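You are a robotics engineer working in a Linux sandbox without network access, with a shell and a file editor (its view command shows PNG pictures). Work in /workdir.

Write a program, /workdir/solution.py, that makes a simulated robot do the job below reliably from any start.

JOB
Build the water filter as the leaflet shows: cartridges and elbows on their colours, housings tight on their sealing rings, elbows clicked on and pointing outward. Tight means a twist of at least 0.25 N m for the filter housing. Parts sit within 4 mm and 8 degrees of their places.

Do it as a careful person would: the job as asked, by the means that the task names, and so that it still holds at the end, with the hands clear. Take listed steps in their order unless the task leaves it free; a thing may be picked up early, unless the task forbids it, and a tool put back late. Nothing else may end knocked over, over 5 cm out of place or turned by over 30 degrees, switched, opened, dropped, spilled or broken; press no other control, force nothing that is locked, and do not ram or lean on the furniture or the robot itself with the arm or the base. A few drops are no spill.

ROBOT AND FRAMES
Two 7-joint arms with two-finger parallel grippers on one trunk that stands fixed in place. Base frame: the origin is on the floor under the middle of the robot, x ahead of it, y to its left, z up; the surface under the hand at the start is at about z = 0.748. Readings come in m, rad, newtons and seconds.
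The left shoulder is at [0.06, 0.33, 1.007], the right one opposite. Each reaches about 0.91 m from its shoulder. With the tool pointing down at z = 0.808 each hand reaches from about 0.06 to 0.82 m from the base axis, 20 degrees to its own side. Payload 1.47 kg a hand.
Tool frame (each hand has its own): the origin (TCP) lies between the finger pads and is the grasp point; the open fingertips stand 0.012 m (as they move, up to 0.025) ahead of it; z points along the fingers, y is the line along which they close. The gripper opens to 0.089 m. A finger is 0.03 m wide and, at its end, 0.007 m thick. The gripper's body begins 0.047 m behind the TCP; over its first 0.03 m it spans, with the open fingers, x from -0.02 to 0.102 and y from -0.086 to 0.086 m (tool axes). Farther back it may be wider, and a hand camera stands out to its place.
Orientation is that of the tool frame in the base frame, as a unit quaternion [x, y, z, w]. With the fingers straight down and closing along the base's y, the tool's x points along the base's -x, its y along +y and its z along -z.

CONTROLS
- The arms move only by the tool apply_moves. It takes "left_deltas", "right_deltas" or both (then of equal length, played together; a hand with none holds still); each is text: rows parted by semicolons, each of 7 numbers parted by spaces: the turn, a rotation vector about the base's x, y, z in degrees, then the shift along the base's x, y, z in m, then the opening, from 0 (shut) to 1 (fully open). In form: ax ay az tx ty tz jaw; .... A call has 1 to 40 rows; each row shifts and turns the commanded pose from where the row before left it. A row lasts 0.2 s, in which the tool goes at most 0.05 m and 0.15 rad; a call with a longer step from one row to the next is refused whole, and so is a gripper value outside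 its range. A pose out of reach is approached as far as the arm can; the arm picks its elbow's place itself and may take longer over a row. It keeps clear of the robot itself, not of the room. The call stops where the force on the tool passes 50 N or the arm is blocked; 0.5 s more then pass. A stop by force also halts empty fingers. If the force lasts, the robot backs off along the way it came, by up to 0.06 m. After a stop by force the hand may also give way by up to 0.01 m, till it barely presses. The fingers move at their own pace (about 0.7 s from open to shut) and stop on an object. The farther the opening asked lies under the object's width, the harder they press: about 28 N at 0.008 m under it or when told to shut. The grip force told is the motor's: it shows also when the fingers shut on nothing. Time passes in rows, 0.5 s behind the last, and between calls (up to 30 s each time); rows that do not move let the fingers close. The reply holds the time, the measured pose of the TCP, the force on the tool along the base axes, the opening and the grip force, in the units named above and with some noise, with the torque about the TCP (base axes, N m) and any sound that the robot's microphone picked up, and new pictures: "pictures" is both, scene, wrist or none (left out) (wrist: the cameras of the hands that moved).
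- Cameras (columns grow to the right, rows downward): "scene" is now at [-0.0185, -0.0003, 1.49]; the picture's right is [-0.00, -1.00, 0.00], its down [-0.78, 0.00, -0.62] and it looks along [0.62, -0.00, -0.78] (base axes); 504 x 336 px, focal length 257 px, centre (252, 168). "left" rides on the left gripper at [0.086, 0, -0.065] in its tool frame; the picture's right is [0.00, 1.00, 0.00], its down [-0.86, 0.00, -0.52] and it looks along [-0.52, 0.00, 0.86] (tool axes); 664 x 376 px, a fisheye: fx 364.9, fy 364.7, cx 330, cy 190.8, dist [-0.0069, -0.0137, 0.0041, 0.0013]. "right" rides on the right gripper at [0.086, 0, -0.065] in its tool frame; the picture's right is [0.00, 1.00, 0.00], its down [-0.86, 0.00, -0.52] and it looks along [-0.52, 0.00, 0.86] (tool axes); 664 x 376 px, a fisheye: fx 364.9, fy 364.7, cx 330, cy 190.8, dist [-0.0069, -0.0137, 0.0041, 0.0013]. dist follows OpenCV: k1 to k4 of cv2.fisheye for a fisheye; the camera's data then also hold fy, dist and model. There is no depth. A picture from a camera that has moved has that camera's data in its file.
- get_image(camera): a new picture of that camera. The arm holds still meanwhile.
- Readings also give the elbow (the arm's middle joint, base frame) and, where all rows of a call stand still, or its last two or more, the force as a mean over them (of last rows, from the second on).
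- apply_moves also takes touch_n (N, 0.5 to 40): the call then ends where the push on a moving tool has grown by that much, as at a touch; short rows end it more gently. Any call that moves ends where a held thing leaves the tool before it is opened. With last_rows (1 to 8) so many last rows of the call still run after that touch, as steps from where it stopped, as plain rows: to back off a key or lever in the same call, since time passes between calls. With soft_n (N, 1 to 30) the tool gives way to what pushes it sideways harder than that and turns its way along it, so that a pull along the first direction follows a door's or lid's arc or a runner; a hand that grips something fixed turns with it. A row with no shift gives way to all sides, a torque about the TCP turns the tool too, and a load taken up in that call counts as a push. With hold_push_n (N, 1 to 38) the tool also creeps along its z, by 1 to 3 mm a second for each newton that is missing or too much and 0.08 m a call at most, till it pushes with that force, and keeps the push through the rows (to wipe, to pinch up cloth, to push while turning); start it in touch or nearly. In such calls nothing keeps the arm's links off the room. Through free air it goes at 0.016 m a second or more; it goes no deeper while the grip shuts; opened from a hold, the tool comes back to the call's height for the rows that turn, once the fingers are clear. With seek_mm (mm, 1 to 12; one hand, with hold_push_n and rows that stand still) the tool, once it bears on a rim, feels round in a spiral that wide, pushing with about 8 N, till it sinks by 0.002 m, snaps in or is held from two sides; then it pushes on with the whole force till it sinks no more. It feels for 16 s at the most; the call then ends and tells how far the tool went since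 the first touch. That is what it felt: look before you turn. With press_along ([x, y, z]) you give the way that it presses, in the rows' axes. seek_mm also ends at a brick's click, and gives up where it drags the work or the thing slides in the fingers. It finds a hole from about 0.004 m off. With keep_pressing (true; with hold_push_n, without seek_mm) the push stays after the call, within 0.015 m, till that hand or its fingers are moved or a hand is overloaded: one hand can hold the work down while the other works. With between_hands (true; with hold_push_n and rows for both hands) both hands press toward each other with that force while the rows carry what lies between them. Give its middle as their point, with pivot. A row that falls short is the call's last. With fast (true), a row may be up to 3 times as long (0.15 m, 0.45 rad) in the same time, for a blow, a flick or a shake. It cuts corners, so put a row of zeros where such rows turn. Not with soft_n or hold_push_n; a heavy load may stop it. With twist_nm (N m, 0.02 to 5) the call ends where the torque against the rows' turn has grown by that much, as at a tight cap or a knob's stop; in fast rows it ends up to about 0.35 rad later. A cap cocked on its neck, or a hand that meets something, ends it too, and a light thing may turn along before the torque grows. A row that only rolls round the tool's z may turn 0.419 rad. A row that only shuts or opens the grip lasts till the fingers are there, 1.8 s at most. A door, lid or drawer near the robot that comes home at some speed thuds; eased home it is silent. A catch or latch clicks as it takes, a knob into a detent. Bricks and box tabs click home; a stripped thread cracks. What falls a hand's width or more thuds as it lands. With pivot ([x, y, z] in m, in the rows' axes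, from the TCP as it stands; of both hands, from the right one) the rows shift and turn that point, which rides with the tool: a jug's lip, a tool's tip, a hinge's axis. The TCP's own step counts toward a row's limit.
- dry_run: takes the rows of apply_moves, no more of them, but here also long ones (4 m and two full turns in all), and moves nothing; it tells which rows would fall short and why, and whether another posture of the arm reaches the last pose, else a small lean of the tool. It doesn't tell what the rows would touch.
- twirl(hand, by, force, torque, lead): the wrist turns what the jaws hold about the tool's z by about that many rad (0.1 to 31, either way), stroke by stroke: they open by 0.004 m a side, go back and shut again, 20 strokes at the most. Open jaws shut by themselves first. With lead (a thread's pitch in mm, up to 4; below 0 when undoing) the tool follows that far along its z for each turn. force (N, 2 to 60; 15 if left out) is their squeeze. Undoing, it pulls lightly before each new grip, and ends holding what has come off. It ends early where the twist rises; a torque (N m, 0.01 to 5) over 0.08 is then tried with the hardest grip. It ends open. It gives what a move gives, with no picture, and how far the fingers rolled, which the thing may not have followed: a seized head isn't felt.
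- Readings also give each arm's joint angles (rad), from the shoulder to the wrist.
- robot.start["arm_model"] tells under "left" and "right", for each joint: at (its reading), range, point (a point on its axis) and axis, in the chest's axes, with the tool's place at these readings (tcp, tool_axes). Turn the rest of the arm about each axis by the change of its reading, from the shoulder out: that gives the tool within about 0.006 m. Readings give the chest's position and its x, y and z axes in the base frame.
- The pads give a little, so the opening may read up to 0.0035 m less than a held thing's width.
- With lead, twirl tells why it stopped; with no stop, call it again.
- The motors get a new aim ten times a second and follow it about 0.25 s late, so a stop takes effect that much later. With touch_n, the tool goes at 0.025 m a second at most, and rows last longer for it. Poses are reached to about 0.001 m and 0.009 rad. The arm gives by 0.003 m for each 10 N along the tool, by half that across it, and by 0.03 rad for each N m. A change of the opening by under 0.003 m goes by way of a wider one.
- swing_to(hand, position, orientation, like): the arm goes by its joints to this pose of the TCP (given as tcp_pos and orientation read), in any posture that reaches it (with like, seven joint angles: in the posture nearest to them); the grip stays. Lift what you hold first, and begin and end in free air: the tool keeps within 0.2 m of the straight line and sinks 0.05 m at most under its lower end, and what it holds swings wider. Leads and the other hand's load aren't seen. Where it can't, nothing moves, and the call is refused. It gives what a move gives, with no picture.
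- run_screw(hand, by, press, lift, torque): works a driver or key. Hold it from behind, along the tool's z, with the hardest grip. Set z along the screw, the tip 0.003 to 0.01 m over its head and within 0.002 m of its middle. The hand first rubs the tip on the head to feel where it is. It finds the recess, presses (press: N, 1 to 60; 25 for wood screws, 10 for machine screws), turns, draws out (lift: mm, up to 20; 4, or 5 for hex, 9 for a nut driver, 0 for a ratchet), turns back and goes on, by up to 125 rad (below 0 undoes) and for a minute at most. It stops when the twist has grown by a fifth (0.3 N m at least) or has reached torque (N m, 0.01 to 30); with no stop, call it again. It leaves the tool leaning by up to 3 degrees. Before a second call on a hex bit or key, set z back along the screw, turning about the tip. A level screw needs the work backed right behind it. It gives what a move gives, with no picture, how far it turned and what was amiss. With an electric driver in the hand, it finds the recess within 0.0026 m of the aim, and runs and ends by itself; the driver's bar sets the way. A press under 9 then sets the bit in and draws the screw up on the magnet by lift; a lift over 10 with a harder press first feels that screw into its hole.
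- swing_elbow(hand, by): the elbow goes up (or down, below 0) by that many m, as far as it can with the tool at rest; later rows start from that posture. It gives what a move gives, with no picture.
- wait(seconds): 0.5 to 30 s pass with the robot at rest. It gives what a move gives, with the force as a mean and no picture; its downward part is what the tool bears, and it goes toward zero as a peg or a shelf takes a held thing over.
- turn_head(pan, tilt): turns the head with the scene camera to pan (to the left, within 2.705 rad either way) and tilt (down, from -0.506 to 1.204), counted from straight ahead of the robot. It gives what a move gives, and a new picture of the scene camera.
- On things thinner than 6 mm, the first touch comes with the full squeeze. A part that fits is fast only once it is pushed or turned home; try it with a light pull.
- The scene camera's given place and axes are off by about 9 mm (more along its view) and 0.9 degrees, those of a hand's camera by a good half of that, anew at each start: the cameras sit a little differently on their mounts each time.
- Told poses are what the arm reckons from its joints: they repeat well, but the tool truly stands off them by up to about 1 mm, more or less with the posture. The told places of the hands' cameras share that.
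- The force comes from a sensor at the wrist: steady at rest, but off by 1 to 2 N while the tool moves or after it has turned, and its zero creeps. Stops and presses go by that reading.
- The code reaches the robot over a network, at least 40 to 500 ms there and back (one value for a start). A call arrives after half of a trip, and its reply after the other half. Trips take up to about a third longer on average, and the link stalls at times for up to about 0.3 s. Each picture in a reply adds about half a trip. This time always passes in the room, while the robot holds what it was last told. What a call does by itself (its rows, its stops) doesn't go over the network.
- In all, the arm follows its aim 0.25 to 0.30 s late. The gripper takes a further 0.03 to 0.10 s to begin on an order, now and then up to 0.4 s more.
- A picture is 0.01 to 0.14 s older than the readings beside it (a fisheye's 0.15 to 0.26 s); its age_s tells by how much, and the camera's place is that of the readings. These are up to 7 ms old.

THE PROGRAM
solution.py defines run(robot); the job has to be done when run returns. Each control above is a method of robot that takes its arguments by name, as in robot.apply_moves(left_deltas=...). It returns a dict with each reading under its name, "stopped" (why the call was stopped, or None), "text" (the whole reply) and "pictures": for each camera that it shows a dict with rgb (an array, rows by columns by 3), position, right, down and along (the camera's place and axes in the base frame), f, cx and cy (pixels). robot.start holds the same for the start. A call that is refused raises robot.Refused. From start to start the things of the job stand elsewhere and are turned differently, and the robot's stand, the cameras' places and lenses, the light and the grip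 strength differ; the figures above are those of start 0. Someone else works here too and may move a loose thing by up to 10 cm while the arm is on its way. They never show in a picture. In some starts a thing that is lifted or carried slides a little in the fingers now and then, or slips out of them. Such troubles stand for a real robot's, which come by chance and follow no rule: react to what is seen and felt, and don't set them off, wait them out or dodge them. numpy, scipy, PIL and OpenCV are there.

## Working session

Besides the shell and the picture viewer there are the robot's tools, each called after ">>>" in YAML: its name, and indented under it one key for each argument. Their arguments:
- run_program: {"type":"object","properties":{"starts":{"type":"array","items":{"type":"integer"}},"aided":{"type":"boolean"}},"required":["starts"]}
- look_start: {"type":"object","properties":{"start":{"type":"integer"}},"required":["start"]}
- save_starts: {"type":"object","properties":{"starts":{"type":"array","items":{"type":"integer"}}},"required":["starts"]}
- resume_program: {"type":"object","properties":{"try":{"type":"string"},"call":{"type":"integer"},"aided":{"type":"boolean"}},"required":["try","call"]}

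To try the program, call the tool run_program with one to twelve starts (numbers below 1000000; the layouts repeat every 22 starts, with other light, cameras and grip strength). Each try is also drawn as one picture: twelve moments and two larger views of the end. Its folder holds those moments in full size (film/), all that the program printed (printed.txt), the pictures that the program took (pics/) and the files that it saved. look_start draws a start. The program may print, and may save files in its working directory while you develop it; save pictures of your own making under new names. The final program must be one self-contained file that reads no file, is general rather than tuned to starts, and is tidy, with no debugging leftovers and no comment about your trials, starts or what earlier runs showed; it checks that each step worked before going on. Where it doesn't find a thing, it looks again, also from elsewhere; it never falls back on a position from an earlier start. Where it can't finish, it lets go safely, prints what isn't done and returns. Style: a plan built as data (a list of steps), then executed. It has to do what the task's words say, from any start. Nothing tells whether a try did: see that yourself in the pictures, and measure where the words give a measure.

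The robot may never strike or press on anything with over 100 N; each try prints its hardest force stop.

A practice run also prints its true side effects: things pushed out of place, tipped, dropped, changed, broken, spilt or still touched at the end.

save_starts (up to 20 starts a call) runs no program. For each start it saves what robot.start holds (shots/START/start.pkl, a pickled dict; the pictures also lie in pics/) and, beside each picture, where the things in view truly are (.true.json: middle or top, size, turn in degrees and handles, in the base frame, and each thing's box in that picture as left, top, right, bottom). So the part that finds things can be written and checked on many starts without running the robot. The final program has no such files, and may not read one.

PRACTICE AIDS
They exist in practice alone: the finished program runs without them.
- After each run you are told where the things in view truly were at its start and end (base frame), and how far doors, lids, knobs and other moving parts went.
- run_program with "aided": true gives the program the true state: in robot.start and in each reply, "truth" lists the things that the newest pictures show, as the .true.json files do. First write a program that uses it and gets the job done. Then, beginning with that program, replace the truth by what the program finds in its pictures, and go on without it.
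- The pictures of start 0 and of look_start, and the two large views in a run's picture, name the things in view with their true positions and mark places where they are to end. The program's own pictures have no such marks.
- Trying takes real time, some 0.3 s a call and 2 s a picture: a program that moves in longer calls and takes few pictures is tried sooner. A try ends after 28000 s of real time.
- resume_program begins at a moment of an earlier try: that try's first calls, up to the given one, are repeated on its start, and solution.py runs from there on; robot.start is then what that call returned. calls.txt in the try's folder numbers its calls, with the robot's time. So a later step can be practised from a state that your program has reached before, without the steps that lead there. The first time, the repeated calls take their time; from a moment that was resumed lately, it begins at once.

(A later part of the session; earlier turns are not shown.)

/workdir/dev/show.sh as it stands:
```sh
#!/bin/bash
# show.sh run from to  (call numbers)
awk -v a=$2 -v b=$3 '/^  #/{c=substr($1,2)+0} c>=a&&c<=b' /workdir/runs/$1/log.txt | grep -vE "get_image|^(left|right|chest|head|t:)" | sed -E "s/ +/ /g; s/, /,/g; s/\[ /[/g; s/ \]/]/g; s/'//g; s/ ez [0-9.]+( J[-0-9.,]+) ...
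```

>>> run_program:
  starts: [46,47,48,49,50,51,52,53,54,55,56,57]
  aided: true

```text
start 46: the program ran to its end; ended at 1091 s after 373 calls; force stops 0; side effects: none; picture: runs/034_start46/film.png
truly, at the start (base frame, m): filter base middle [0.67, 0.025, 0.79], turned -89.0 degrees; sealing ring middle [0.523, 0.113, 0.77], turned -89.0 degrees; white filter cartridge middle [0.504, 0.291, 0.8], turned -75.0 degrees; sealing ring middle [0.525, 0.023, 0.77], turned -89.0 degrees; black filter cartridge middle [0.723, 0.251, 0.8], turned 80.0 degrees; sealing ring middle [0.526, -0.067, 0.77], turned -89.0 degrees; blue filter cartridge middle [0.472, 0.41, 0.766], turned 3.0 degrees; filter housing middle [0.619, -0.382, 0.778], turned 0.0 degrees; filter housing middle [0.73, -0.213, 0.809], turned -138.0 degrees; filter housing middle [0.397, -0.22, 0.777], turned -89.0 degrees; red elbow connector middle [0.744, -0.291, 0.776], turned -132.0 degrees; blue elbow connector middle [0.555, 0.257, 0.776], turned -64.0 degrees; green draining board middle [0.62, 0.025, 0.758], turned -89.0 degrees
truly, at the end (base frame, m): filter base middle [0.67, 0.025, 0.79], turned -89.0 degrees; sealing ring middle [0.681, 0.113, 0.798], turned -168.0 degrees; white filter cartridge middle [0.68, 0.113, 0.836], turned -156.0 degrees; sealing ring middle [0.682, 0.026, 0.798], turned -167.0 degrees; black filter cartridge middle [0.682, 0.025, 0.836], turned -29.0 degrees; blue filter cartridge middle [0.683, -0.063, 0.836], turned 152.0 degrees; filter housing middle [0.683, -0.063, 0.85], turned -178.0 degrees; filter housing middle [0.682, 0.025, 0.85], turned -83.0 degrees; filter housing middle [0.68, 0.113, 0.85], turned 30.0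 degrees; red elbow connector middle [0.649, 0.176, 0.816], turned -89.0 degrees; blue elbow connector middle [0.655, -0.127, 0.816], turned -88.0 degrees
The water filter is built.

start 47: the program ran to its end; ended at 1128 s after 420 calls; force stops 0; side effects: none; picture: runs/034_start47/film.png
truly, at the start (base frame, m): filter base middle [0.715, -0.051, 0.79], turned -87.0 degrees; sealing ring middle [0.566, 0.031, 0.77], turned -87.0 degrees; white filter cartridge middle [0.452, -0.076, 0.766], turned -83.0 degrees; sealing ring middle [0.57, -0.059, 0.77], turned -87.0 degrees; black filter cartridge middle [0.772, 0.356, 0.788], turned 49.0 degrees; sealing ring middle [0.575, -0.149, 0.77], turned -87.0 degrees; blue filter cartridge middle [0.632, 0.218, 0.8], turned -102.0 degrees; filter housing middle [0.738, -0.416, 0.797], turned -77.0 degrees; filter housing middle [0.619, -0.335, 0.809], turned 30.0 degrees; filter housing middle [0.46, -0.283, 0.778], turned -80.0 degrees; red elbow connector middle [0.743, -0.284, 0.776], turned 37.0 degrees; blue elbow connector middle [0.483, 0.09, 0.757], turned -85.0 degrees; green draining board middle [0.665, -0.054, 0.758], turned -87.0 degrees
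truly, at the end (base frame, m): filter base middle [0.715, -0.051, 0.79], turned -87.0 degrees; sealing ring middle [0.722, 0.038, 0.798], turned -114.0 degrees; white filter cartridge middle [0.723, 0.037, 0.836], turned 156.0 degrees; sealing ring middle [0.727, -0.051, 0.798], turned -64.0 degrees; black filter cartridge middle [0.728, -0.051, 0.836], turned 43.0 degrees; blue filter cartridge middle [0.732, -0.139, 0.836], turned -110.0 degrees; filter housing middle [0.732, -0.139, 0.85], turned -20.0 degrees; filter housing middle [0.727, -0.051, 0.85], turned 68.0 degrees; filter housing middle [0.723, 0.037, 0.85], turned -163.0 degrees; red elbow connector middle [0.689, 0.099, 0.816], turned -87.0 degrees; blue elbow connector middle [0.705, -0.204, 0.815], turned -87.0 degrees
The water filter is built.

start 48: the program ran to its end; ended at 1146 s after 435 calls; force stops 0; side effects: none; picture: runs/034_start48/film.png
truly, at the start (base frame, m): filter base middle [0.717, 0.095, 0.79], turned -90.0 degrees; sealing ring middle [0.571, 0.184, 0.77], turned -90.0 degrees; white filter cartridge middle [0.47, 0.08, 0.788], turned -41.0 degrees; sealing ring middle [0.572, 0.094, 0.77], turned -90.0 degrees; black filter cartridge middle [0.876, 0.392, 0.766], turned 93.0 degrees; sealing ring middle [0.572, 0.004, 0.77], turned -90.0 degrees; blue filter cartridge middle [0.664, 0.305, 0.8], turned -45.0 degrees; filter housing middle [0.709, -0.276, 0.797], turned 6.0 degrees; filter housing middle [0.734, -0.156, 0.809], turned 94.0 degrees; filter housing middle [0.556, -0.136, 0.809], turned -130.0 degrees; red elbow connector middle [0.814, 0.09, 0.776], turned 124.0 degrees; blue elbow connector middle [0.525, 0.342, 0.776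], turned 128.0 degrees
truly, at the end (base frame, m): filter base middle [0.717, 0.095, 0.79], turned -90.0 degrees; sealing ring middle [0.729, 0.183, 0.798], turned -159.0 degrees; white filter cartridge middle [0.729, 0.184, 0.836], turned -30.0 degrees; black filter cartridge middle [0.73, 0.095, 0.836], turned 35.0 degrees; blue filter cartridge middle [0.73, 0.007, 0.836], turned 7.0 degrees; filter housing middle [0.729, 0.007, 0.85], turned 80.0 degrees; filter housing middle [0.729, 0.095, 0.85], turned 158.0 degrees; filter housing middle [0.729, 0.183, 0.85], turned -71.0 degrees; red elbow connector middle [0.699, 0.247, 0.815], turned -90.0 degrees; blue elbow connector middle [0.699, -0.056, 0.816], turned -90.0 degrees
slip on the blue cartridge at the blue neck: the blue cartridge was not seen home on its place
screw on the housing at the white neck: the left hand stopped in row 9 (left hand): the held thing left the tool; the commanded pose is now the measured one
screw on the housing at the white neck: the left hand stopped in row 8 (left hand): the held thing left the tool; the commanded pose is now the measured one
The water filter is built.

start 49: the program ran to its end; ended at 1174 s after 420 calls; force stops 0; side effects: none; picture: runs/034_start49/film.png
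truly, at the start (base frame, m): filter base middle [0.672, 0.017, 0.79], turned -89.0 degrees; sealing ring middle [0.526, 0.105, 0.77], turned -89.0 degrees; white filter cartridge middle [0.422, 0.161, 0.788], turned -122.0 degrees; sealing ring middle [0.527, 0.015, 0.77], turned -89.0 degrees; black filter cartridge middle [0.604, 0.307, 0.8], turned 117.0 degrees; sealing ring middle [0.528, -0.075, 0.77], turned -89.0 degrees; blue filter cartridge middle [0.757, 0.221, 0.8], turned 179.0 degrees; filter housing middle [0.69, -0.393, 0.778], turned 8.0 degrees; filter housing middle [0.424, -0.216, 0.777], turned -95.0 degrees; filter housing middle [0.576, -0.257, 0.809], turned -133.0 degrees; red elbow connector middle [0.43, -0.078, 0.764], turned -49.0 degrees; blue elbow connector middle [0.741, 0.393, 0.764], turned -164.0 degrees; green draining board middle [0.622, 0.016, 0.758], turned -89.0 degrees
truly, at the end (base frame, m): filter base middle [0.672, 0.017, 0.79], turned -89.0 degrees; sealing ring middle [0.682, 0.105, 0.798], turned -168.0 degrees; white filter cartridge middle [0.682, 0.105, 0.836], turned -152.0 degrees; sealing ring middle [0.684, 0.018, 0.798], turned -167.0 degrees; black filter cartridge middle [0.684, 0.018, 0.836], turned 38.0 degrees; blue filter cartridge middle [0.685, -0.07, 0.836], turned 90.0 degrees; filter housing middle [0.685, -0.071, 0.85], turned 49.0 degrees; filter housing middle [0.683, 0.105, 0.85], turned -32.0 degrees; filter housing middle [0.684, 0.017, 0.85], turned -56.0 degrees; red elbow connector middle [0.652, 0.168, 0.816], turned -90.0 degrees; blue elbow connector middle [0.656, -0.134, 0.816], turned -90.0 degrees
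click on the red elbow at the red spigot: the red elbow was not seen home on its place
click on the red elbow at the red spigot: the red elbow was not seen where it was expected
click on the red elbow at the red spigot: the red elbow was not seen where it was expected
click on the red elbow at the red spigot: the red elbow was not seen where it was expected
click on the red elbow at the red spigot: the red elbow was not seen home on its place
The water filter is built.

start 50: the program ran to its end; ended at 1206 s after 418 calls; force stops 0; side effects: none; picture: runs/034_start50/film.png
truly, at the start (base frame, m): filter base middle [0.675, 0.015, 0.79], turned -90.0 degrees; sealing ring middle [0.53, 0.104, 0.77], turned -90.0 degrees; white filter cartridge middle [0.583, 0.236, 0.8], turned 28.0 degrees; sealing ring middle [0.53, 0.014, 0.77], turned -90.0 degrees; black filter cartridge middle [0.418, 0.222, 0.765], turned 92.0 degrees; sealing ring middle [0.53, -0.076, 0.77], turned -90.0 degrees; blue filter cartridge middle [0.487, 0.314, 0.8], turned 48.0 degrees; filter housing middle [0.419, -0.262, 0.777], turned 86.0 degrees; filter housing middle [0.81, -0.351, 0.777], turned 45.0 degrees; filter housing middle [0.414, -0.062, 0.797], turned -152.0 degrees; red elbow connector middle [0.427, 0.022, 0.764], turned -139.0 degrees; blue elbow connector middle [0.453, 0.151, 0.757], turned 88.0 degrees; green draining board middle [0.625, 0.015, 0.758], turned -90.0 degrees
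truly, at the end (base frame, m): filter base middle [0.675, 0.015, 0.79], turned -90.0 degrees; sealing ring middle [0.687, 0.102, 0.798], turned -170.0 degrees; white filter cartridge middle [0.686, 0.103, 0.836], turned 29.0 degrees; sealing ring middle [0.687, 0.015, 0.798], turned -170.0 degrees; black filter cartridge middle [0.687, 0.015, 0.836], turned -64.0 degrees; blue filter cartridge middle [0.687, -0.073, 0.836], turned -11.0 degrees; filter housing middle [0.686, 0.103, 0.85], turned 53.0 degrees; filter housing middle [0.687, -0.073, 0.85], turned -132.0 degrees; filter housing middle [0.687, 0.015, 0.85], turned 141.0 degrees; red elbow connector middle [0.656, 0.166, 0.816], turned -90.0 degrees; blue elbow connector middle [0.658, -0.137, 0.815], turned -90.0 degrees
The water filter is built.

start 51: the program ran to its end; ended at 1057 s after 367 calls; force stops 0; side effects: none; picture: runs/034_start51/film.png
truly, at the start (base frame, m): filter base middle [0.67, -0.06, 0.79], turned -90.0 degrees; sealing ring middle [0.525, 0.03, 0.77], turned -90.0 degrees; white filter cartridge middle [0.5, 0.221, 0.8], turned 45.0 degrees; sealing ring middle [0.525, -0.06, 0.77], turned -90.0 degrees; black filter cartridge middle [0.608, 0.302, 0.788], turned -67.0 degrees; sealing ring middle [0.525, -0.15, 0.77], turned -90.0 degrees; blue filter cartridge middle [0.525, 0.108, 0.8], turned -69.0 degrees; filter housing middle [0.54, -0.376, 0.809], turned 57.0 degrees; filter housing middle [0.403, -0.26, 0.777], turned -85.0 degrees; filter housing middle [0.823, -0.389, 0.777], turned -109.0 degrees; red elbow connector middle [0.646, -0.271, 0.776], turned -77.0 degrees; blue elbow connector middle [0.44, -0.104, 0.764], turned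 17.0 degrees; green draining board middle [0.62, -0.06, 0.758], turned -90.0 degrees
truly, at the end (base frame, m): filter base middle [0.67, -0.06, 0.79], turned -90.0 degrees; sealing ring middle [0.681, 0.028, 0.798], turned -80.0 degrees; white filter cartridge middle [0.681, 0.028, 0.836], turned 65.0 degrees; sealing ring middle [0.682, -0.06, 0.798], turned -49.0 degrees; black filter cartridge middle [0.682, -0.06, 0.836], turned -152.0 degrees; blue filter cartridge middle [0.681, -0.148, 0.836], turned -149.0 degrees; filter housing middle [0.681, 0.028, 0.85], turned 171.0 degrees; filter housing middle [0.682, -0.06, 0.85], turned -168.0 degrees; filter housing middle [0.682, -0.148, 0.85], turned -78.0 degrees; red elbow connector middle [0.651, 0.092, 0.816], turned -90.0 degrees; blue elbow connector middle [0.652, -0.211, 0.815], turned -90.0 degrees
The water filter is built.

start 52: the program ran to its end; ended at 1181 s after 383 calls; force stops 0; side effects: none; picture: runs/034_start52/film.png
truly, at the start (base frame, m): filter base middle [0.681, 0.04, 0.79], turned -90.0 degrees; sealing ring middle [0.536, 0.129, 0.77], turned -90.0 degrees; white filter cartridge middle [0.421, 0.161, 0.765], turned -90.0 degrees; sealing ring middle [0.536, 0.039, 0.77], turned -90.0 degrees; black filter cartridge middle [0.662, 0.299, 0.8], turned 170.0 degrees; sealing ring middle [0.536, -0.051, 0.77], turned -90.0 degrees; blue filter cartridge middle [0.536, 0.334, 0.8], turned 86.0 degrees; filter housing middle [0.538, -0.195, 0.809], turned -11.0 degrees; filter housing middle [0.723, -0.371, 0.777], turned 175.0 degrees; filter housing middle [0.613, -0.34, 0.777], turned 0.0 degrees; red elbow connector middle [0.442, -0.058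, 0.764], turned 26.0 degrees; blue elbow connector middle [0.514, 0.268, 0.776], turned 173.0 degrees; green draining board middle [0.631, 0.039, 0.758], turned -90.0 degrees
truly, at the end (base frame, m): filter base middle [0.681, 0.04, 0.79], turned -90.0 degrees; sealing ring middle [0.693, 0.128, 0.798], turned -160.0 degrees; white filter cartridge middle [0.693, 0.128, 0.836], turned -172.0 degrees; sealing ring middle [0.693, 0.039, 0.798], turned -169.0 degrees; black filter cartridge middle [0.693, 0.039, 0.836], turned 148.0 degrees; blue filter cartridge middle [0.694, -0.048, 0.836], turned -33.0 degrees; filter housing middle [0.693, 0.04, 0.85], turned 74.0 degrees; filter housing middle [0.693, -0.048, 0.85], turned -35.0 degrees; filter housing middle [0.693, 0.128, 0.85], turned -7.0 degrees; red elbow connector middle [0.663, 0.191, 0.815], turned -90.0 degrees; blue elbow connector middle [0.663, -0.112, 0.815], turned -90.0 degrees
slip on the white cartridge at the white neck: the white cartridge stood otherwise than thought
The water filter is built.

start 53: the program ran to its end; ended at 992 s after 349 calls; force stops 0; side effects: none; picture: runs/034_start53/film.png
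truly, at the start (base frame, m): filter base middle [0.67, 0.14, 0.79], turned -90.0 degrees; sealing ring middle [0.525, 0.23, 0.77], turned -90.0 degrees; white filter cartridge middle [0.601, 0.425, 0.8], turned 159.0 degrees; sealing ring middle [0.525, 0.14, 0.77], turned -90.0 degrees; black filter cartridge middle [0.622, 0.514, 0.788], turned 104.0 degrees; sealing ring middle [0.525, 0.05, 0.77], turned -90.0 degrees; blue filter cartridge middle [0.767, 0.036, 0.8], turned 160.0 degrees; filter housing middle [0.564, -0.121, 0.809], turned 4.0 degrees; filter housing middle [0.681, -0.126, 0.809], turned 73.0 degrees; filter housing middle [0.401, -0.137, 0.777], turned 89.0 degrees; red elbow connector middle [0.483, -0.029, 0.776], turned 75.0 degrees; blue elbow connector middle [0.447, 0.263, 0.764], turned 84.0 degrees; green draining board middle [0.62, 0.14, 0.758], turned -90.0 degrees
truly, at the end (base frame, m): filter base middle [0.669, 0.14, 0.79], turned -90.0 degrees; white filter cartridge middle [0.682, 0.228, 0.836], turned 140.0 degrees; sealing ring middle [0.682, 0.14, 0.798], turned -160.0 degrees; black filter cartridge middle [0.682, 0.139, 0.836], turned -177.0 degrees; sealing ring middle [0.681, 0.052, 0.798], turned -170.0 degrees; blue filter cartridge middle [0.682, 0.051, 0.836], turned 89.0 degrees; filter housing middle [0.682, 0.228, 0.85], turned 71.0 degrees; filter housing middle [0.681, 0.14, 0.85], turned 68.0 degrees; filter housing middle [0.681, 0.052, 0.85], turned -78.0 degrees; red elbow connector middle [0.652, 0.291, 0.815], turned -90.0 degrees; blue elbow connector middle [0.651, -0.012, 0.816], turned -91.0 degrees
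screw on the housing at the white neck: the housing did not let the fingers get round it
The water filter is built.

start 54: the program ran to its end; ended at 1217 s after 425 calls; force stops 0; side effects: none; picture: runs/034_start54/film.png
truly, at the start (base frame, m): filter base middle [0.67, 0.09, 0.79], turned -90.0 degrees; sealing ring middle [0.525, 0.18, 0.77], turned -90.0 degrees; white filter cartridge middle [0.492, 0.361, 0.8], turned -97.0 degrees; sealing ring middle [0.525, 0.09, 0.77], turned -90.0 degrees; black filter cartridge middle [0.435, 0.298, 0.788], turned 148.0 degrees; sealing ring middle [0.525, 0.0, 0.77], turned -90.0 degrees; blue filter cartridge middle [0.574, 0.332, 0.8], turned -160.0 degrees; filter housing middle [0.437, 0.054, 0.797], turned -45.0 degrees; filter housing middle [0.484, -0.191, 0.809], turned -169.0 degrees; filter housing middle [0.725, -0.132, 0.809], turned -90.0 degrees; red elbow connector middle [0.575, -0.263, 0.757], turned 2.0 degrees; blue elbow connector middle [0.538, 0.437, 0.757], turned -171.0 degrees
truly, at the end (base frame, m): filter base middle [0.669, 0.09, 0.79], turned -90.0 degrees; sealing ring middle [0.681, 0.178, 0.798], turned -160.0 degrees; white filter cartridge middle [0.682, 0.177, 0.836], turned -136.0 degrees; sealing ring middle [0.681, 0.09, 0.798], turned -149.0 degrees; black filter cartridge middle [0.681, 0.09, 0.836], turned -121.0 degrees; blue filter cartridge middle [0.682, 0.002, 0.836], turned 100.0 degrees; filter housing middle [0.681, 0.178, 0.85], turned 9.0 degrees; filter housing middle [0.682, 0.002, 0.85], turned -114.0 degrees; filter housing middle [0.681, 0.09, 0.85], turned -15.0 degrees; red elbow connector middle [0.651, 0.241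, 0.815], turned -90.0 degrees; blue elbow connector middle [0.652, -0.062, 0.816], turned -90.0 degrees
click on the red elbow at the red spigot: the red elbow was not seen where it was expected
slip on the white cartridge at the white neck: the white cartridge was not seen where it was expected
The water filter is built.

start 55: the program ran to its end; ended at 1050 s after 389 calls; force stops 0; side effects: none; picture: runs/034_start55/film.png
truly, at the start (base frame, m): filter base middle [0.67, 0.04, 0.79], turned -90.0 degrees; sealing ring middle [0.525, 0.13, 0.77], turned -90.0 degrees; white filter cartridge middle [0.636, 0.344, 0.8], turned -21.0 degrees; sealing ring middle [0.525, 0.04, 0.77], turned -90.0 degrees; black filter cartridge middle [0.828, 0.348, 0.765], turned -90.0 degrees; sealing ring middle [0.525, -0.05, 0.77], turned -90.0 degrees; blue filter cartridge middle [0.55, 0.34, 0.8], turned 135.0 degrees; filter housing middle [0.426, -0.057, 0.797], turned -173.0 degrees; filter housing middle [0.493, -0.164, 0.809], turned 169.0 degrees; filter housing middle [0.725, -0.182, 0.809], turned -90.0 degrees; red elbow connector middle [0.754, -0.309, 0.757], turned 9.0 degrees; blue elbow connector middle [0.463, 0.071, 0.764], turned 14.0 degrees; green draining board middle [0.62, 0.04, 0.758], turned -90.0 degrees
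truly, at the end (base frame, m): filter base middle [0.669, 0.04, 0.79], turned -90.0 degrees; sealing ring middle [0.681, 0.128, 0.798], turned -44.0 degrees; white filter cartridge middle [0.682, 0.128, 0.836], turned -91.0 degrees; black filter cartridge middle [0.681, 0.04, 0.836], turned 95.0 degrees; blue filter cartridge middle [0.682, -0.048, 0.836], turned 65.0 degrees; filter housing middle [0.681, 0.128, 0.85], turned -99.0 degrees; filter housing middle [0.681, -0.048, 0.85], turned -147.0 degrees; filter housing middle [0.681, 0.04, 0.85], turned -6.0 degrees; red elbow connector middle [0.651, 0.192, 0.816], turned -90.0 degrees; blue elbow connector middle [0.651, -0.111, 0.815], turned -90.0 degrees
click on the red elbow at the red spigot: the red elbow did not let the fingers get round it
click on the red elbow at the red spigot: the red elbow was not seen where it was expected
The water filter is built.

start 56: the program ran to its end; ended at 1128 s after 367 calls; force stops 0; side effects: none; picture: runs/034_start56/film.png
truly, at the start (base frame, m): filter base middle [0.67, 0.09, 0.79], turned -90.0 degrees; sealing ring middle [0.525, 0.18, 0.77], turned -90.0 degrees; white filter cartridge middle [0.623, 0.384, 0.8], turned 47.0 degrees; sealing ring middle [0.525, 0.09, 0.77], turned -90.0 degrees; black filter cartridge middle [0.442, 0.235, 0.788], turned 104.0 degrees; sealing ring middle [0.525, 0.0, 0.77], turned -90.0 degrees; blue filter cartridge middle [0.388, 0.293, 0.766], turned 93.0 degrees; filter housing middle [0.415, 0.038, 0.797], turned -84.0 degrees; filter housing middle [0.583, -0.159, 0.809], turned -19.0 degrees; filter housing middle [0.753, -0.132, 0.809], turned -94.0 degrees; red elbow connector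 middle [0.722, -0.239, 0.776], turned -8.0 degrees; blue elbow connector middle [0.703, 0.463, 0.764], turned 150.0 degrees; green draining board middle [0.62, 0.09, 0.758], turned -90.0 degrees
truly, at the end (base frame, m): filter base middle [0.67, 0.09, 0.79], turned -90.0 degrees; sealing ring middle [0.683, 0.178, 0.798], turned -160.0 degrees; white filter cartridge middle [0.683, 0.178, 0.836], turned 137.0 degrees; sealing ring middle [0.682, 0.089, 0.798], turned -170.0 degrees; black filter cartridge middle [0.682, 0.089, 0.836], turned -166.0 degrees; blue filter cartridge middle [0.682, 0.002, 0.836], turned -158.0 degrees; filter housing middle [0.683, 0.178, 0.85], turned 10.0 degrees; filter housing middle [0.682, 0.002, 0.85], turned 33.0 degrees; filter housing middle [0.682, 0.09, 0.85], turned -44.0 degrees; red elbow connector middle [0.653, 0.241, 0.816], turned -90.0 degrees; blue elbow connector middle [0.652, -0.062, 0.816], turned -90.0 degrees
slip on the blue cartridge at the blue neck: the blue cartridge stood otherwise than thought
The water filter is built.

start 57: the program ran to its end; ended at 1132 s after 432 calls; force stops 0; side effects: none; picture: runs/034_start57/film.png
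truly, at the start (base frame, m): filter base middle [0.72, 0.04, 0.79], turned -90.0 degrees; sealing ring middle [0.575, 0.13, 0.77], turned -90.0 degrees; white filter cartridge middle [0.466, 0.22, 0.788], turned 75.0 degrees; sealing ring middle [0.575, 0.04, 0.77], turned -90.0 degrees; black filter cartridge middle [0.496, 0.307, 0.788], turned 43.0 degrees; sealing ring middle [0.575, -0.05, 0.77], turned -90.0 degrees; blue filter cartridge middle [0.765, 0.398, 0.788], turned 33.0 degrees; filter housing middle [0.584, -0.265, 0.809], turned -50.0 degrees; filter housing middle [0.446, -0.11, 0.777], turned -85.0 degrees; filter housing middle [0.601, -0.177, 0.809], turned 176.0 degrees; red elbow connector middle [0.477, 0.12, 0.764], turned -93.0 degrees; blue elbow connector middle [0.731, 0.274, 0.776], turned 169.0 degrees; green draining board middle [0.67, 0.04, 0.758], turned -90.0 degrees
truly, at the end (base frame, m): filter base middle [0.72, 0.04, 0.79], turned -90.0 degrees; sealing ring middle [0.732, 0.129, 0.798], turned -160.0 degrees; white filter cartridge middle [0.732, 0.129, 0.836], turned 16.0 degrees; sealing ring middle [0.732, 0.04, 0.798], turned -110.0 degrees; black filter cartridge middle [0.733, 0.04, 0.836], turned 164.0 degrees; blue filter cartridge middle [0.733, -0.048, 0.836], turned 77.0 degrees; filter housing middle [0.733, -0.048, 0.85], turned -120.0 degrees; filter housing middle [0.732, 0.128, 0.85], turned -82.0 degrees; filter housing middle [0.732, 0.04, 0.85], turned 130.0 degrees; red elbow connector middle [0.702, 0.192, 0.815], turned -90.0 degrees; blue elbow connector middle [0.703, -0.111, 0.815], turned -90.0 degrees
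slip on the black cartridge at the black neck: the left arm fell short of a pose
The water filter is built.
```

```bash
cd /workdir; ls; wc -l src/*; cat dev/build.py
```

```text
dev
pics
runs
shots
solution.py
src
src_bak1
src_bak2
src_bak3
src_bak4
src_bak5
start0
  166 src/10_geometry.py
   47 src/15_dev.py
  175 src/20_shapes.py
  206 src/30_vision.py
  166 src/40_search.py
  200 src/50_arm.py
  200 src/60_scene.py
  187 src/70_routes.py
  328 src/80_handling.py
  261 src/85_fitting.py
   89 src/90_plan.py
 2025 total
import glob,sys,re,pickle,base64
def text(): return ''.join(open(f).read() for f in sorted(glob.glob('/workdir/src/[0-9]*.py')))
def states(run):
    out=[]
    with open(f'/workdir/runs/{run}/states.pkl','rb') as f:
        while True:
            try: out.append(pickle.load(f))
            except EOFError: return out
GUARD='''
_run=run
def run(robot):
    import traceback
    try: _run(robot)
    except Exception as e: log(traceback.format_exc()); print("CRASH",repr(e)[:150])
'''
if __name__=='__main__':
    a=sys.argv[1:]; t=text()
    if a==['final']:
        t=''.join(l for l in t.splitlines(True) if not l.rstrip().endswith('# DEV')); t=re.sub(r'\n{4,}','\n\n\n',t)
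    else:
        for f in a:
            if '@' in f:
                run,c=f.split('@'); d=[d for d in states(run) if d['calls']==int(c)][-1]
                t+=f"\nRESUME=pickle.loads(base64.b64decode({base64.b64encode(pickle.dumps(d))!r}))\n"
            else: t+=open(f).read()
        t+=GUARD
    compile(t,'solution.py','exec'); open('/workdir/solution.py','w').write(t)
```

```bash
cd /workdir; cat src/85_fitting.py src/90_plan.py
```

```text
# ---------------------------------------------------------------------------
# Fitting the parts on the base
# ---------------------------------------------------------------------------

# Heights of a part's lower end above the top of the base: where it is home, where it meets
# the rim of its seat, and where it is brought to.
HOME = {ELBOW: 0.0025, RING: 0.0, CARTRIDGE: 0.0005, HOUSING: 0.0045}
RIM = {ELBOW: 0.017, RING: 0.0175, CARTRIDGE: 0.0236, HOUSING: 0.0175}
ABOVE = {ELBOW: 0.032, RING: 0.036, CARTRIDGE: 0.038, HOUSING: 0.096}
LEEWAY = 0.008      # a part is let go at most this far above its home
ON_BOARD = (0.004, 0.004, 0.001, 0.004, 0.004, 0.02)
SEATED = (0.001, 0.001, 0.001, 0.01, 0.01, 0.1)
ASKEW = (0.003, 0.003, 0.006, 0.2, 0.2, 0.2)
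TIPPED = (0.0004, 0.0004, 0.0007, 0.08, 0.08, 0.001)
PITCH = 0.004
RUNNING = (0.06, 0.15)              # the turn of a row, and the twist in N m that ends a stroke
TIGHTENING = (0.6, 0.015, 0.38)     # the same, after the angle of the whole stroke


def seat_of(kind, place):
    return place @ shift(Z * HOME[kind])


def screwed(tool, axis, angle):
    """The pose after following a housing's thread clockwise by that angle."""
    return shift(-Z * PITCH * angle / (2 * np.pi)) @ turn_about(axis, -Z * angle) @ tool


class Fitter(Handler):
    def sight_base(self, view):
        """Refine the base's pose in a close view; returns it as that view shows it."""
        scene = self.scene
        score, frame = refine(BASE.shape, scene.base, [view], ON_BOARD, scene.hiders(BASE), CLOSE,
                              tries=12)
        t = true_of("base", frame[:3, 3])  # DEV
        log("sight base", score, 1000 * (frame[:3, 3] - scene.base[:3, 3]), turn_between(scene.base, frame) / DEG, t and f"TRUE err {np.round(1000 * (frame[:3, 3] - t['centre'] - 0.006 * Z), 1)} {t['centre']} {t['yaw']}")  # DEV
        scene.base_known = score > MADE_OUT
        if not scene.base_known:
            raise Setback("the filter base was not seen where it was expected")
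        scene.move_base(frame)
        return frame

    def choose(self, name, place):
        """The part of that name that sits on a place of the base, or else the nearest loose one."""
        def distance(part):
            return length(part.middle[:2] - (self.scene.base @ place)[:2, 3])

        alike = [part for part in self.scene.parts if part.name == name
                 and (part.seat is None or apart(part.seat, place) < 0.02)]
        for part in alike:      # a ring that was lost over its neck may have dropped round it
            if part.kind is RING and not part.known and part.frame is not None and distance(part) < 0.04:
                self.revisit(part, place)
        self.find_lost()
        for _ in range(2):
            if not any(part.known for part in alike):
                self.search_table()
        if not any(part.known for part in alike):
            raise Missing(f"no {name} was found")
        return min((part for part in alike if part.known), key=distance)

    def nearly_home(self, part, place):
        return self.scene.base @ seat_of(part.kind, place) @ shift(Z * LEEWAY)

    def bring(self, part, place):
        kind = part.kind
        goals = [self.nearly_home(part, place)]
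        if kind is CARTRIDGE:
            goals.append(goals[0] @ upside_down(kind.height))
        self.fetch(part, goals, ABOVE[kind] - HOME[kind] - LEEWAY)

    def line_up(self, place, height):
        """Bring the held part to that height over a place, as pictures that hold both show them.

        Returns the tool pose at which the part would be level with the top of the base."""
        for _ in range(3):
            seat = self.sight_base(self.inspect()) @ place
            tool = self.tool_for(levelled(seat, seat[2, 3] + height))
            way = apart(self.hand.tool, tool)
            log("line up", 1000 * (tool[:3, 3] - self.hand.tool[:3, 3]))  # DEV
            self.hand.go(tool, pace=0.3, within=0.002)
            if way < 0.004:
                break
        return shift(-Z * height) @ tool

    def ease_over(self, bottom):
        """Dip a ring past the rim of its neck; if the rim tips it, move the raised side off the rim."""
        hand = self.hand
        for dip in (0.001, 0.003):
            hand.feel(shift(Z * (RIM[RING] - dip)) @ bottom, 3, 0.0015)
            before = hand.tool @ self.in_hand
            _, after = self.fit_closely(self.held, before, hand.look(), TIPPED)
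            self.in_hand, raised = inverse(hand.tool) @ after, (before - after)[:3, 2] * (1, 1, 0)
            log("ease", _, raised / DEG, truth_error(self.held, after))  # DEV
            if length(raised) > 2 * DEG:
                aside = shift(0.0015 * unit(raised))
                hand.play([aside @ hand.aim] * 3)
                bottom = aside @ bottom
        return bottom

    def lower(self, place):
        """Lower the held part until it bears, feeling for the opening if it meets the rim."""
        hand, part = self.hand, self.held
        rim = RIM[part.kind]
        for _ in range(2):
            bottom = self.line_up(place, rim + 0.004)
            if part.kind is RING:
                bottom = self.ease_over(bottom)
            hand.feel(bottom, 3, 0.0015)
            log("lowered", part.name, hand.tool[2, 3] - bottom[2, 3])  # DEV
            if hand.tool[2, 3] - bottom[2, 3] > rim - 0.003 and part.kind is not RING:
                hand.press([hand.aim] * 3, 5, seek_mm=4)
                log("sought", part.name, hand.tool[2, 3] - bottom[2, 3])  # DEV
            if hand.tool[2, 3] - bottom[2, 3] < rim - 0.002:
                return
            hand.go(shift(Z * 0.008) @ hand.aim)
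        raise Setback(f"the {part.name} did not go over the rim of its seat")

    def examine(self, part, place):
        """Find the pose of a part that was let go on its place: home, unless another fits better."""
        view, kind = self.hand.look(), part.kind
        base = self.sight_base(view)
        home = base @ seat_of(kind, place)
        score, frame = self.fit_closely(part, home, view, SEATED)
        first, rival = score, [0.]  # DEV
        if score < BEYOND_DOUBT:
            guesses = [(shift(Z * rise) @ home, ASKEW, 120) for rise in (0.005, 0.011)]
            guesses += [(part.frame, ASKEW, 60), (home, SURVEYED, 32)]
            guesses += [(home @ turn(Z * spin), SEATED, 8) for spin in turns(24, 24) if not kind.round]
            rival = best_first(self.fit_closely(part, guess, view, spread, tries)
                               for guess, spread, tries in guesses)[0]
            if rival[0] > score + 0.12:
                score, frame = rival
        part.frame = self.scene.base @ inverse(base) @ frame
        part.known = score > CONFIRMED or part.seat is not None
        off = inverse(home) @ frame  # DEV
        log("VERIFY", part.name, first, rival[0], 1000 * off[:3, 3], turn_between(pose(), off) / DEG, truth_error(part, frame))  # DEV

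    def revisit(self, part, place):
        """Examine a part on its place from where a hand would fit it."""
        leg = leg_in_place(self.hands, self.scene, part, self.nearly_home(part, place))
        self.use(leg.hand)
        self.hand.opening = leg.grasp.width + SLACK
        self.travel(backed(leg.start, HOVER + LEEWAY))
        self.examine(part, place)

    def is_home(self, part, place):
        home = self.scene.base @ seat_of(part.kind, place)
        off = inverse(home) @ either_way(part.kind, part.frame, home)
        angle = angle_between(off[:3, 2], Z) if part.kind.round else length(turn_between(pose(), off))
        return part.known and length(off[:3, 3]) < 0.004 and angle < 6 * DEG

    def accept(self, part, place):
        if not self.is_home(part, place):
            self.hand.shunned.append(self.hand.tool)
            raise Setback(f"the {part.name} was not seen home on its place")
        part.seat = seat_of(part.kind, place)

    def slip_on(self, part, place):
        """Put a ring round its neck, or a cartridge on its post."""
        if part.kind is RING and self.is_home(part, place):
            self.revisit(part, place)
        else:
            self.bring(part, place)
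            self.lower(place)
            self.let_go()
            self.examine(part, place)
        self.accept(part, place)

    def click_on(self, part, place):
        """Press an elbow on its spigot, try it with a light pull and swivel it outward."""
        if part.seat is None and length((part.frame - self.scene.base @ place)[:3, 3]) > LEEWAY:
            self.bring(part, place)
            self.lower(place)
        else:
            self.take(part, leg_in_place(self.hands, self.scene, part, part.frame))
        hand, part.seat = self.hand, None
        for force in (15, 20, 26):
            hand.press([hand.aim] * 10, force)
            if "snap" in hand.heard:
                break
        pressed = hand.tool
        for _ in range(2):      # the first ends as the push is taken off
            hand.feel(shift(Z * 0.006) @ pressed, 2.5, 0.0006)
        log("pulled", hand.tool[2, 3] - pressed[2, 3])  # DEV
        if hand.tool[2, 3] > pressed[2, 3] + 0.004:
            raise Setback(f"the {part.name} came off at a light pull")
        part.seat = seat_of(ELBOW, place)
        hand.play([pressed] * 2)
        for _ in range(3):
            seat = self.sight_base(self.inspect()) @ place
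            angle = turn_between(hand.tool @ self.in_hand, seat)[2]
            if abs(angle) < 2.5 * DEG:
                break
            hand.play(hand.path([hand.aim, turn_about(seat[:3, 3], Z * angle) @ hand.aim], 0.3))
        self.let_go()
        self.examine(part, place)
        self.accept(part, place)

    def look_over(self, part, place):
        """See that an elbow still sits right after the work beside it, and else set it right."""
        self.revisit(part, place)
        if not self.is_home(part, place):
            self.click_on(part, place)

    def screw_on(self, part, place):
        """Put a housing over its cartridge and screw it down on the ring."""
        if part.seat is None:
            self.bring(part, place)
            bottom = self.line_up(place, ABOVE[HOUSING] - 0.002)
            if self.hand.feel(shift(Z * (RIM[HOUSING] + 0.006)) @ bottom, 4, 0.005):
                raise Setback(f"the {part.name} met something on its way over the cartridge")
            self.lower(place)
            self.let_go()
            part.seat = seat_of(HOUSING, place)
        self.turn_until_tight(part, place)
        self.examine(part, place)
        self.accept(part, place)

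    def turn_until_tight(self, part, place):
        """Run a housing down stroke by stroke, then tighten it slowly with a new grip."""
        before = self.scene.base
        hand, first, sweep = best_stroke(self.hands, self.scene, part, before @ part.seat)
        self.use(hand)
        hand.opening = 2 * HOUSING.radius + SLACK
        self.travel(backed(first, HOVER))
        self.sight_base(hand.look())
        first, axis = self.scene.base @ inverse(before) @ first, (self.scene.base @ place)[:3, 3]
        self.reach_round(part, first)
        turned, stops = 0, 0
        while stops < 2 and turned < 7 * np.pi:
            angle, tight, drift = self.stroke(first, axis, *(TIGHTENING if stops else (sweep, *RUNNING)))
            stops, turned = (stops + 1) * tight, turned + max(angle, 0.3)
            first, axis = shift(drift) @ first, axis + drift
            hand.play([screwed(first, axis, back)
                       for back in np.linspace(angle, 0, int(abs(angle) / 0.11) + 2)])
        log("turned", turned / DEG)  # DEV
        self.back_off()
        if stops < 2:
            raise self.missed(part, first, "turned without getting tight")

    def stroke(self, first, axis, sweep, step, twist):
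        """Grip, turn clockwise about an upright axis and open.

        Returns the angle, whether the twist was reached, and how far off the true axis was felt."""
        hand, loose = self.hand, self.hand.opening
        hand.go(first)
        try:
            hand.grip(0)
            start = hand.tool
            stopped = hand.press([screwed(first, axis, angle) for angle in np.arange(step, sweep, step)],
                                 4, twist_nm=twist)
            end = hand.tool
        finally:
            hand.grip(loose)
        angle = sweep / 2 - turn_between(screwed(start, axis, sweep / 2), end)[2]
        miss = (end - screwed(start, axis, angle))[:3, 3] * (1, 1, 0)
        drift = (miss - np.cross(Z, miss) / np.tan(angle / 2)) / 2 if angle > 0.65 else 0 * miss
        log("stroke", angle / DEG, 1000 * drift)  # DEV
        return angle, "torque" in (stopped or ""), np.clip(drift, -0.002, 0.002)


# ---------------------------------------------------------------------------
# The plan, in the leaflet's order, and its execution
# ---------------------------------------------------------------------------

ATTEMPTS = 8    # at each step
ROUNDS = 2      # through the steps that are left


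@dataclass
class Step:
    skill: object
    part: str           # parts of the same name can stand in for each other
    place: np.ndarray
    where: str

    def __str__(self):
        return f"{self.skill.__name__.replace('_', ' ')} the {self.part} at the {self.where}"

    def carry_out(self, worker):
        DEV["watch"] = self.part.split()[-1]  # DEV
        worker.recover()
        self.skill(worker, worker.choose(self.part, self.place), self.place)


def list_parts():
    return [Part("red elbow", ELBOW, "red"), Part("blue elbow", ELBOW, "blue"),
            Part("white cartridge", CARTRIDGE, "grey", -0.2),
            Part("black cartridge", CARTRIDGE, "grey", -1.7),
            Part("blue cartridge", CARTRIDGE, "blue"),
            *(Part("ring", RING, "dark line") for _ in NECKS),
            *(Part("housing", HOUSING, "pale") for _ in NECKS)]


def make_plan():
    def for_elbows(skill):
        return [Step(skill, f"{colour} elbow", place, f"{colour} spigot")
                for colour, place in SPIGOTS.items()]

    def for_necks(skill, part, colours=NECKS):
        return [Step(skill, part.format(colour), NECKS[colour], f"{colour} neck") for colour in colours]

    return (for_elbows(Fitter.click_on)
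            + for_necks(Fitter.slip_on, "ring")
            + for_necks(Fitter.slip_on, "{} cartridge")
            + for_necks(Fitter.screw_on, "housing", ("black", "white", "blue"))
            + for_elbows(Fitter.look_over))


def attempt(label, action, *arguments):
    """Try an action until it works or the attempts are used up; returns whether it worked."""
    log("=====", label)  # DEV
    for _ in range(ATTEMPTS):
        try:
            action(*arguments)
            return True
        except Setback as setback:
            print(f"{label}: {setback}")
            log("SETBACK", setback)  # DEV
            if isinstance(setback, Missing):
                break
    return False


def execute(plan, worker):
    """Carry out the steps in order, skipping what would cover an undone one; returns those left."""
    undone = []
    for step in plan:
        DEV["step"] = [str(s) for s in make_plan()].index(str(step))  # DEV
        possible = all(other.where != step.where for other in undone)
        if not (possible and attempt(step, step.carry_out, worker)):
            undone.append(step)
    return undone


def run(robot):
    robot = Spy(robot)  # DEV
    worker, plan = Fitter(robot, list_parts()), make_plan()
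    DEV["worker"] = worker  # DEV
    if "RESUME" in globals(): dev_restore(worker, RESUME); worker.get_to_know = lambda: 0; plan = plan[RESUME["step"] + globals().get("SKIP", 0):][:globals().get("STEPS", 99)]  # DEV
    if attempt("look over the table", worker.get_to_know):
        for _ in range(ROUNDS):
            plan = execute(plan, worker)
    attempt("withdraw", worker.withdraw)
    for step in plan:
        print(f"Not done: {step}")
    if not plan:
        print("The water filter is built.")
```

```bash
cd /workdir; cat dev/s.sh dev/e.sh dev/sb.sh; dev/sb.sh 034; ls runs | tail -14
```

```text
#!/bin/bash
/workdir/dev/show.sh $1 $2 $3 ${4:-230} | sed -E 's/\{touch_n: ([0-9.]+)\}/f\1/; s/twist_nm/tw/; s/hold_push_n/hp/; s/TRUE err/E/; s/stopped in row ([0-9]+) \([a-z]+ hand\):/STOP \1/; s/ Mz -?0.0[012]? / /; s/([^0-9])0\.([0-9])/\1.\2/g; s/[a-z]+ hand out of reach,approached as far as the arm can/OOR/; s/the torque grew by the amount asked/TQ/'
#!/bin/bash
# events only
awk '/^  #/{c=substr($1,2)+0; next} c>='$2' && c<='$3' && /^(found|confirm|VERIFY|SETBACK|TESTDROP|=====)/{print c, $0}' /workdir/runs/$1/log.txt | sed -E 's/([0-9]\.[0-9]{3})[0-9]+/\1/g; s/([^0-9])0\.([0-9])/\1.\2/g; s/ +/ /g; s/\[ /[/g; s/, /,/g; s/TRUE err/E/; s/cartridge/c/; s/SETBACK the [a-z]+ /SB /; s/ yaw.*//; s/^([0-9]+ confirm [a-z ]+ [.0-9]+) \[[^]]*\] \[[^]]*\]/\1/; s/^([0-9]+ VERIFY [a-z ]+ [.0-9]+ [.0-9]+ \[[^]]*\]) \[[^]]*\]/\1/' | cut -c1-${4:-150}
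#!/bin/bash
# setbacks with call numbers
for r in "$@"; do for d in /workdir/runs/$r*; do echo -n "$(basename $d): "; awk '/^  #/{c=substr($1,2)+0} /^SETBACK/{s=$0; sub(/SETBACK (the )?/,"",s); sub(/stopped in row.*left the tool.*/,"SLIP",s); sub(/was not /,"!",s); printf "%d %s; ",c,substr(s,1,26)}' $d/log.txt; echo; done; done
034_start46: 
034_start47: 
034_start48: 182 blue cartridge !seen home ; 267 left hand SLIP; 281 left hand SLIP; 
034_start49: 43 red elbow !seen home on it; 46 red elbow !seen where it w; 48 red elbow !seen where it w; 50 red elbow !seen where it w; 64 red elbow !seen home on it; 
034_start50: 
034_start51: 
034_start52: 156 white cartridge stood othe; 
034_start53: 235 housing did not let the fi; 
034_start54: 52 red elbow !seen where it w; 186 white cartridge !seen wher; 
034_start55: 30 red elbow did not let the ; 61 red elbow !seen where it w; 
034_start56: 176 blue cartridge stood other; 
034_start57: 157 left arm fell short of a p; 
033_start40
033_start43
034_start46
034_start47
034_start48
034_start49
034_start50
034_start51
034_start52
034_start53
034_start54
034_start55
034_start56
034_start57
```

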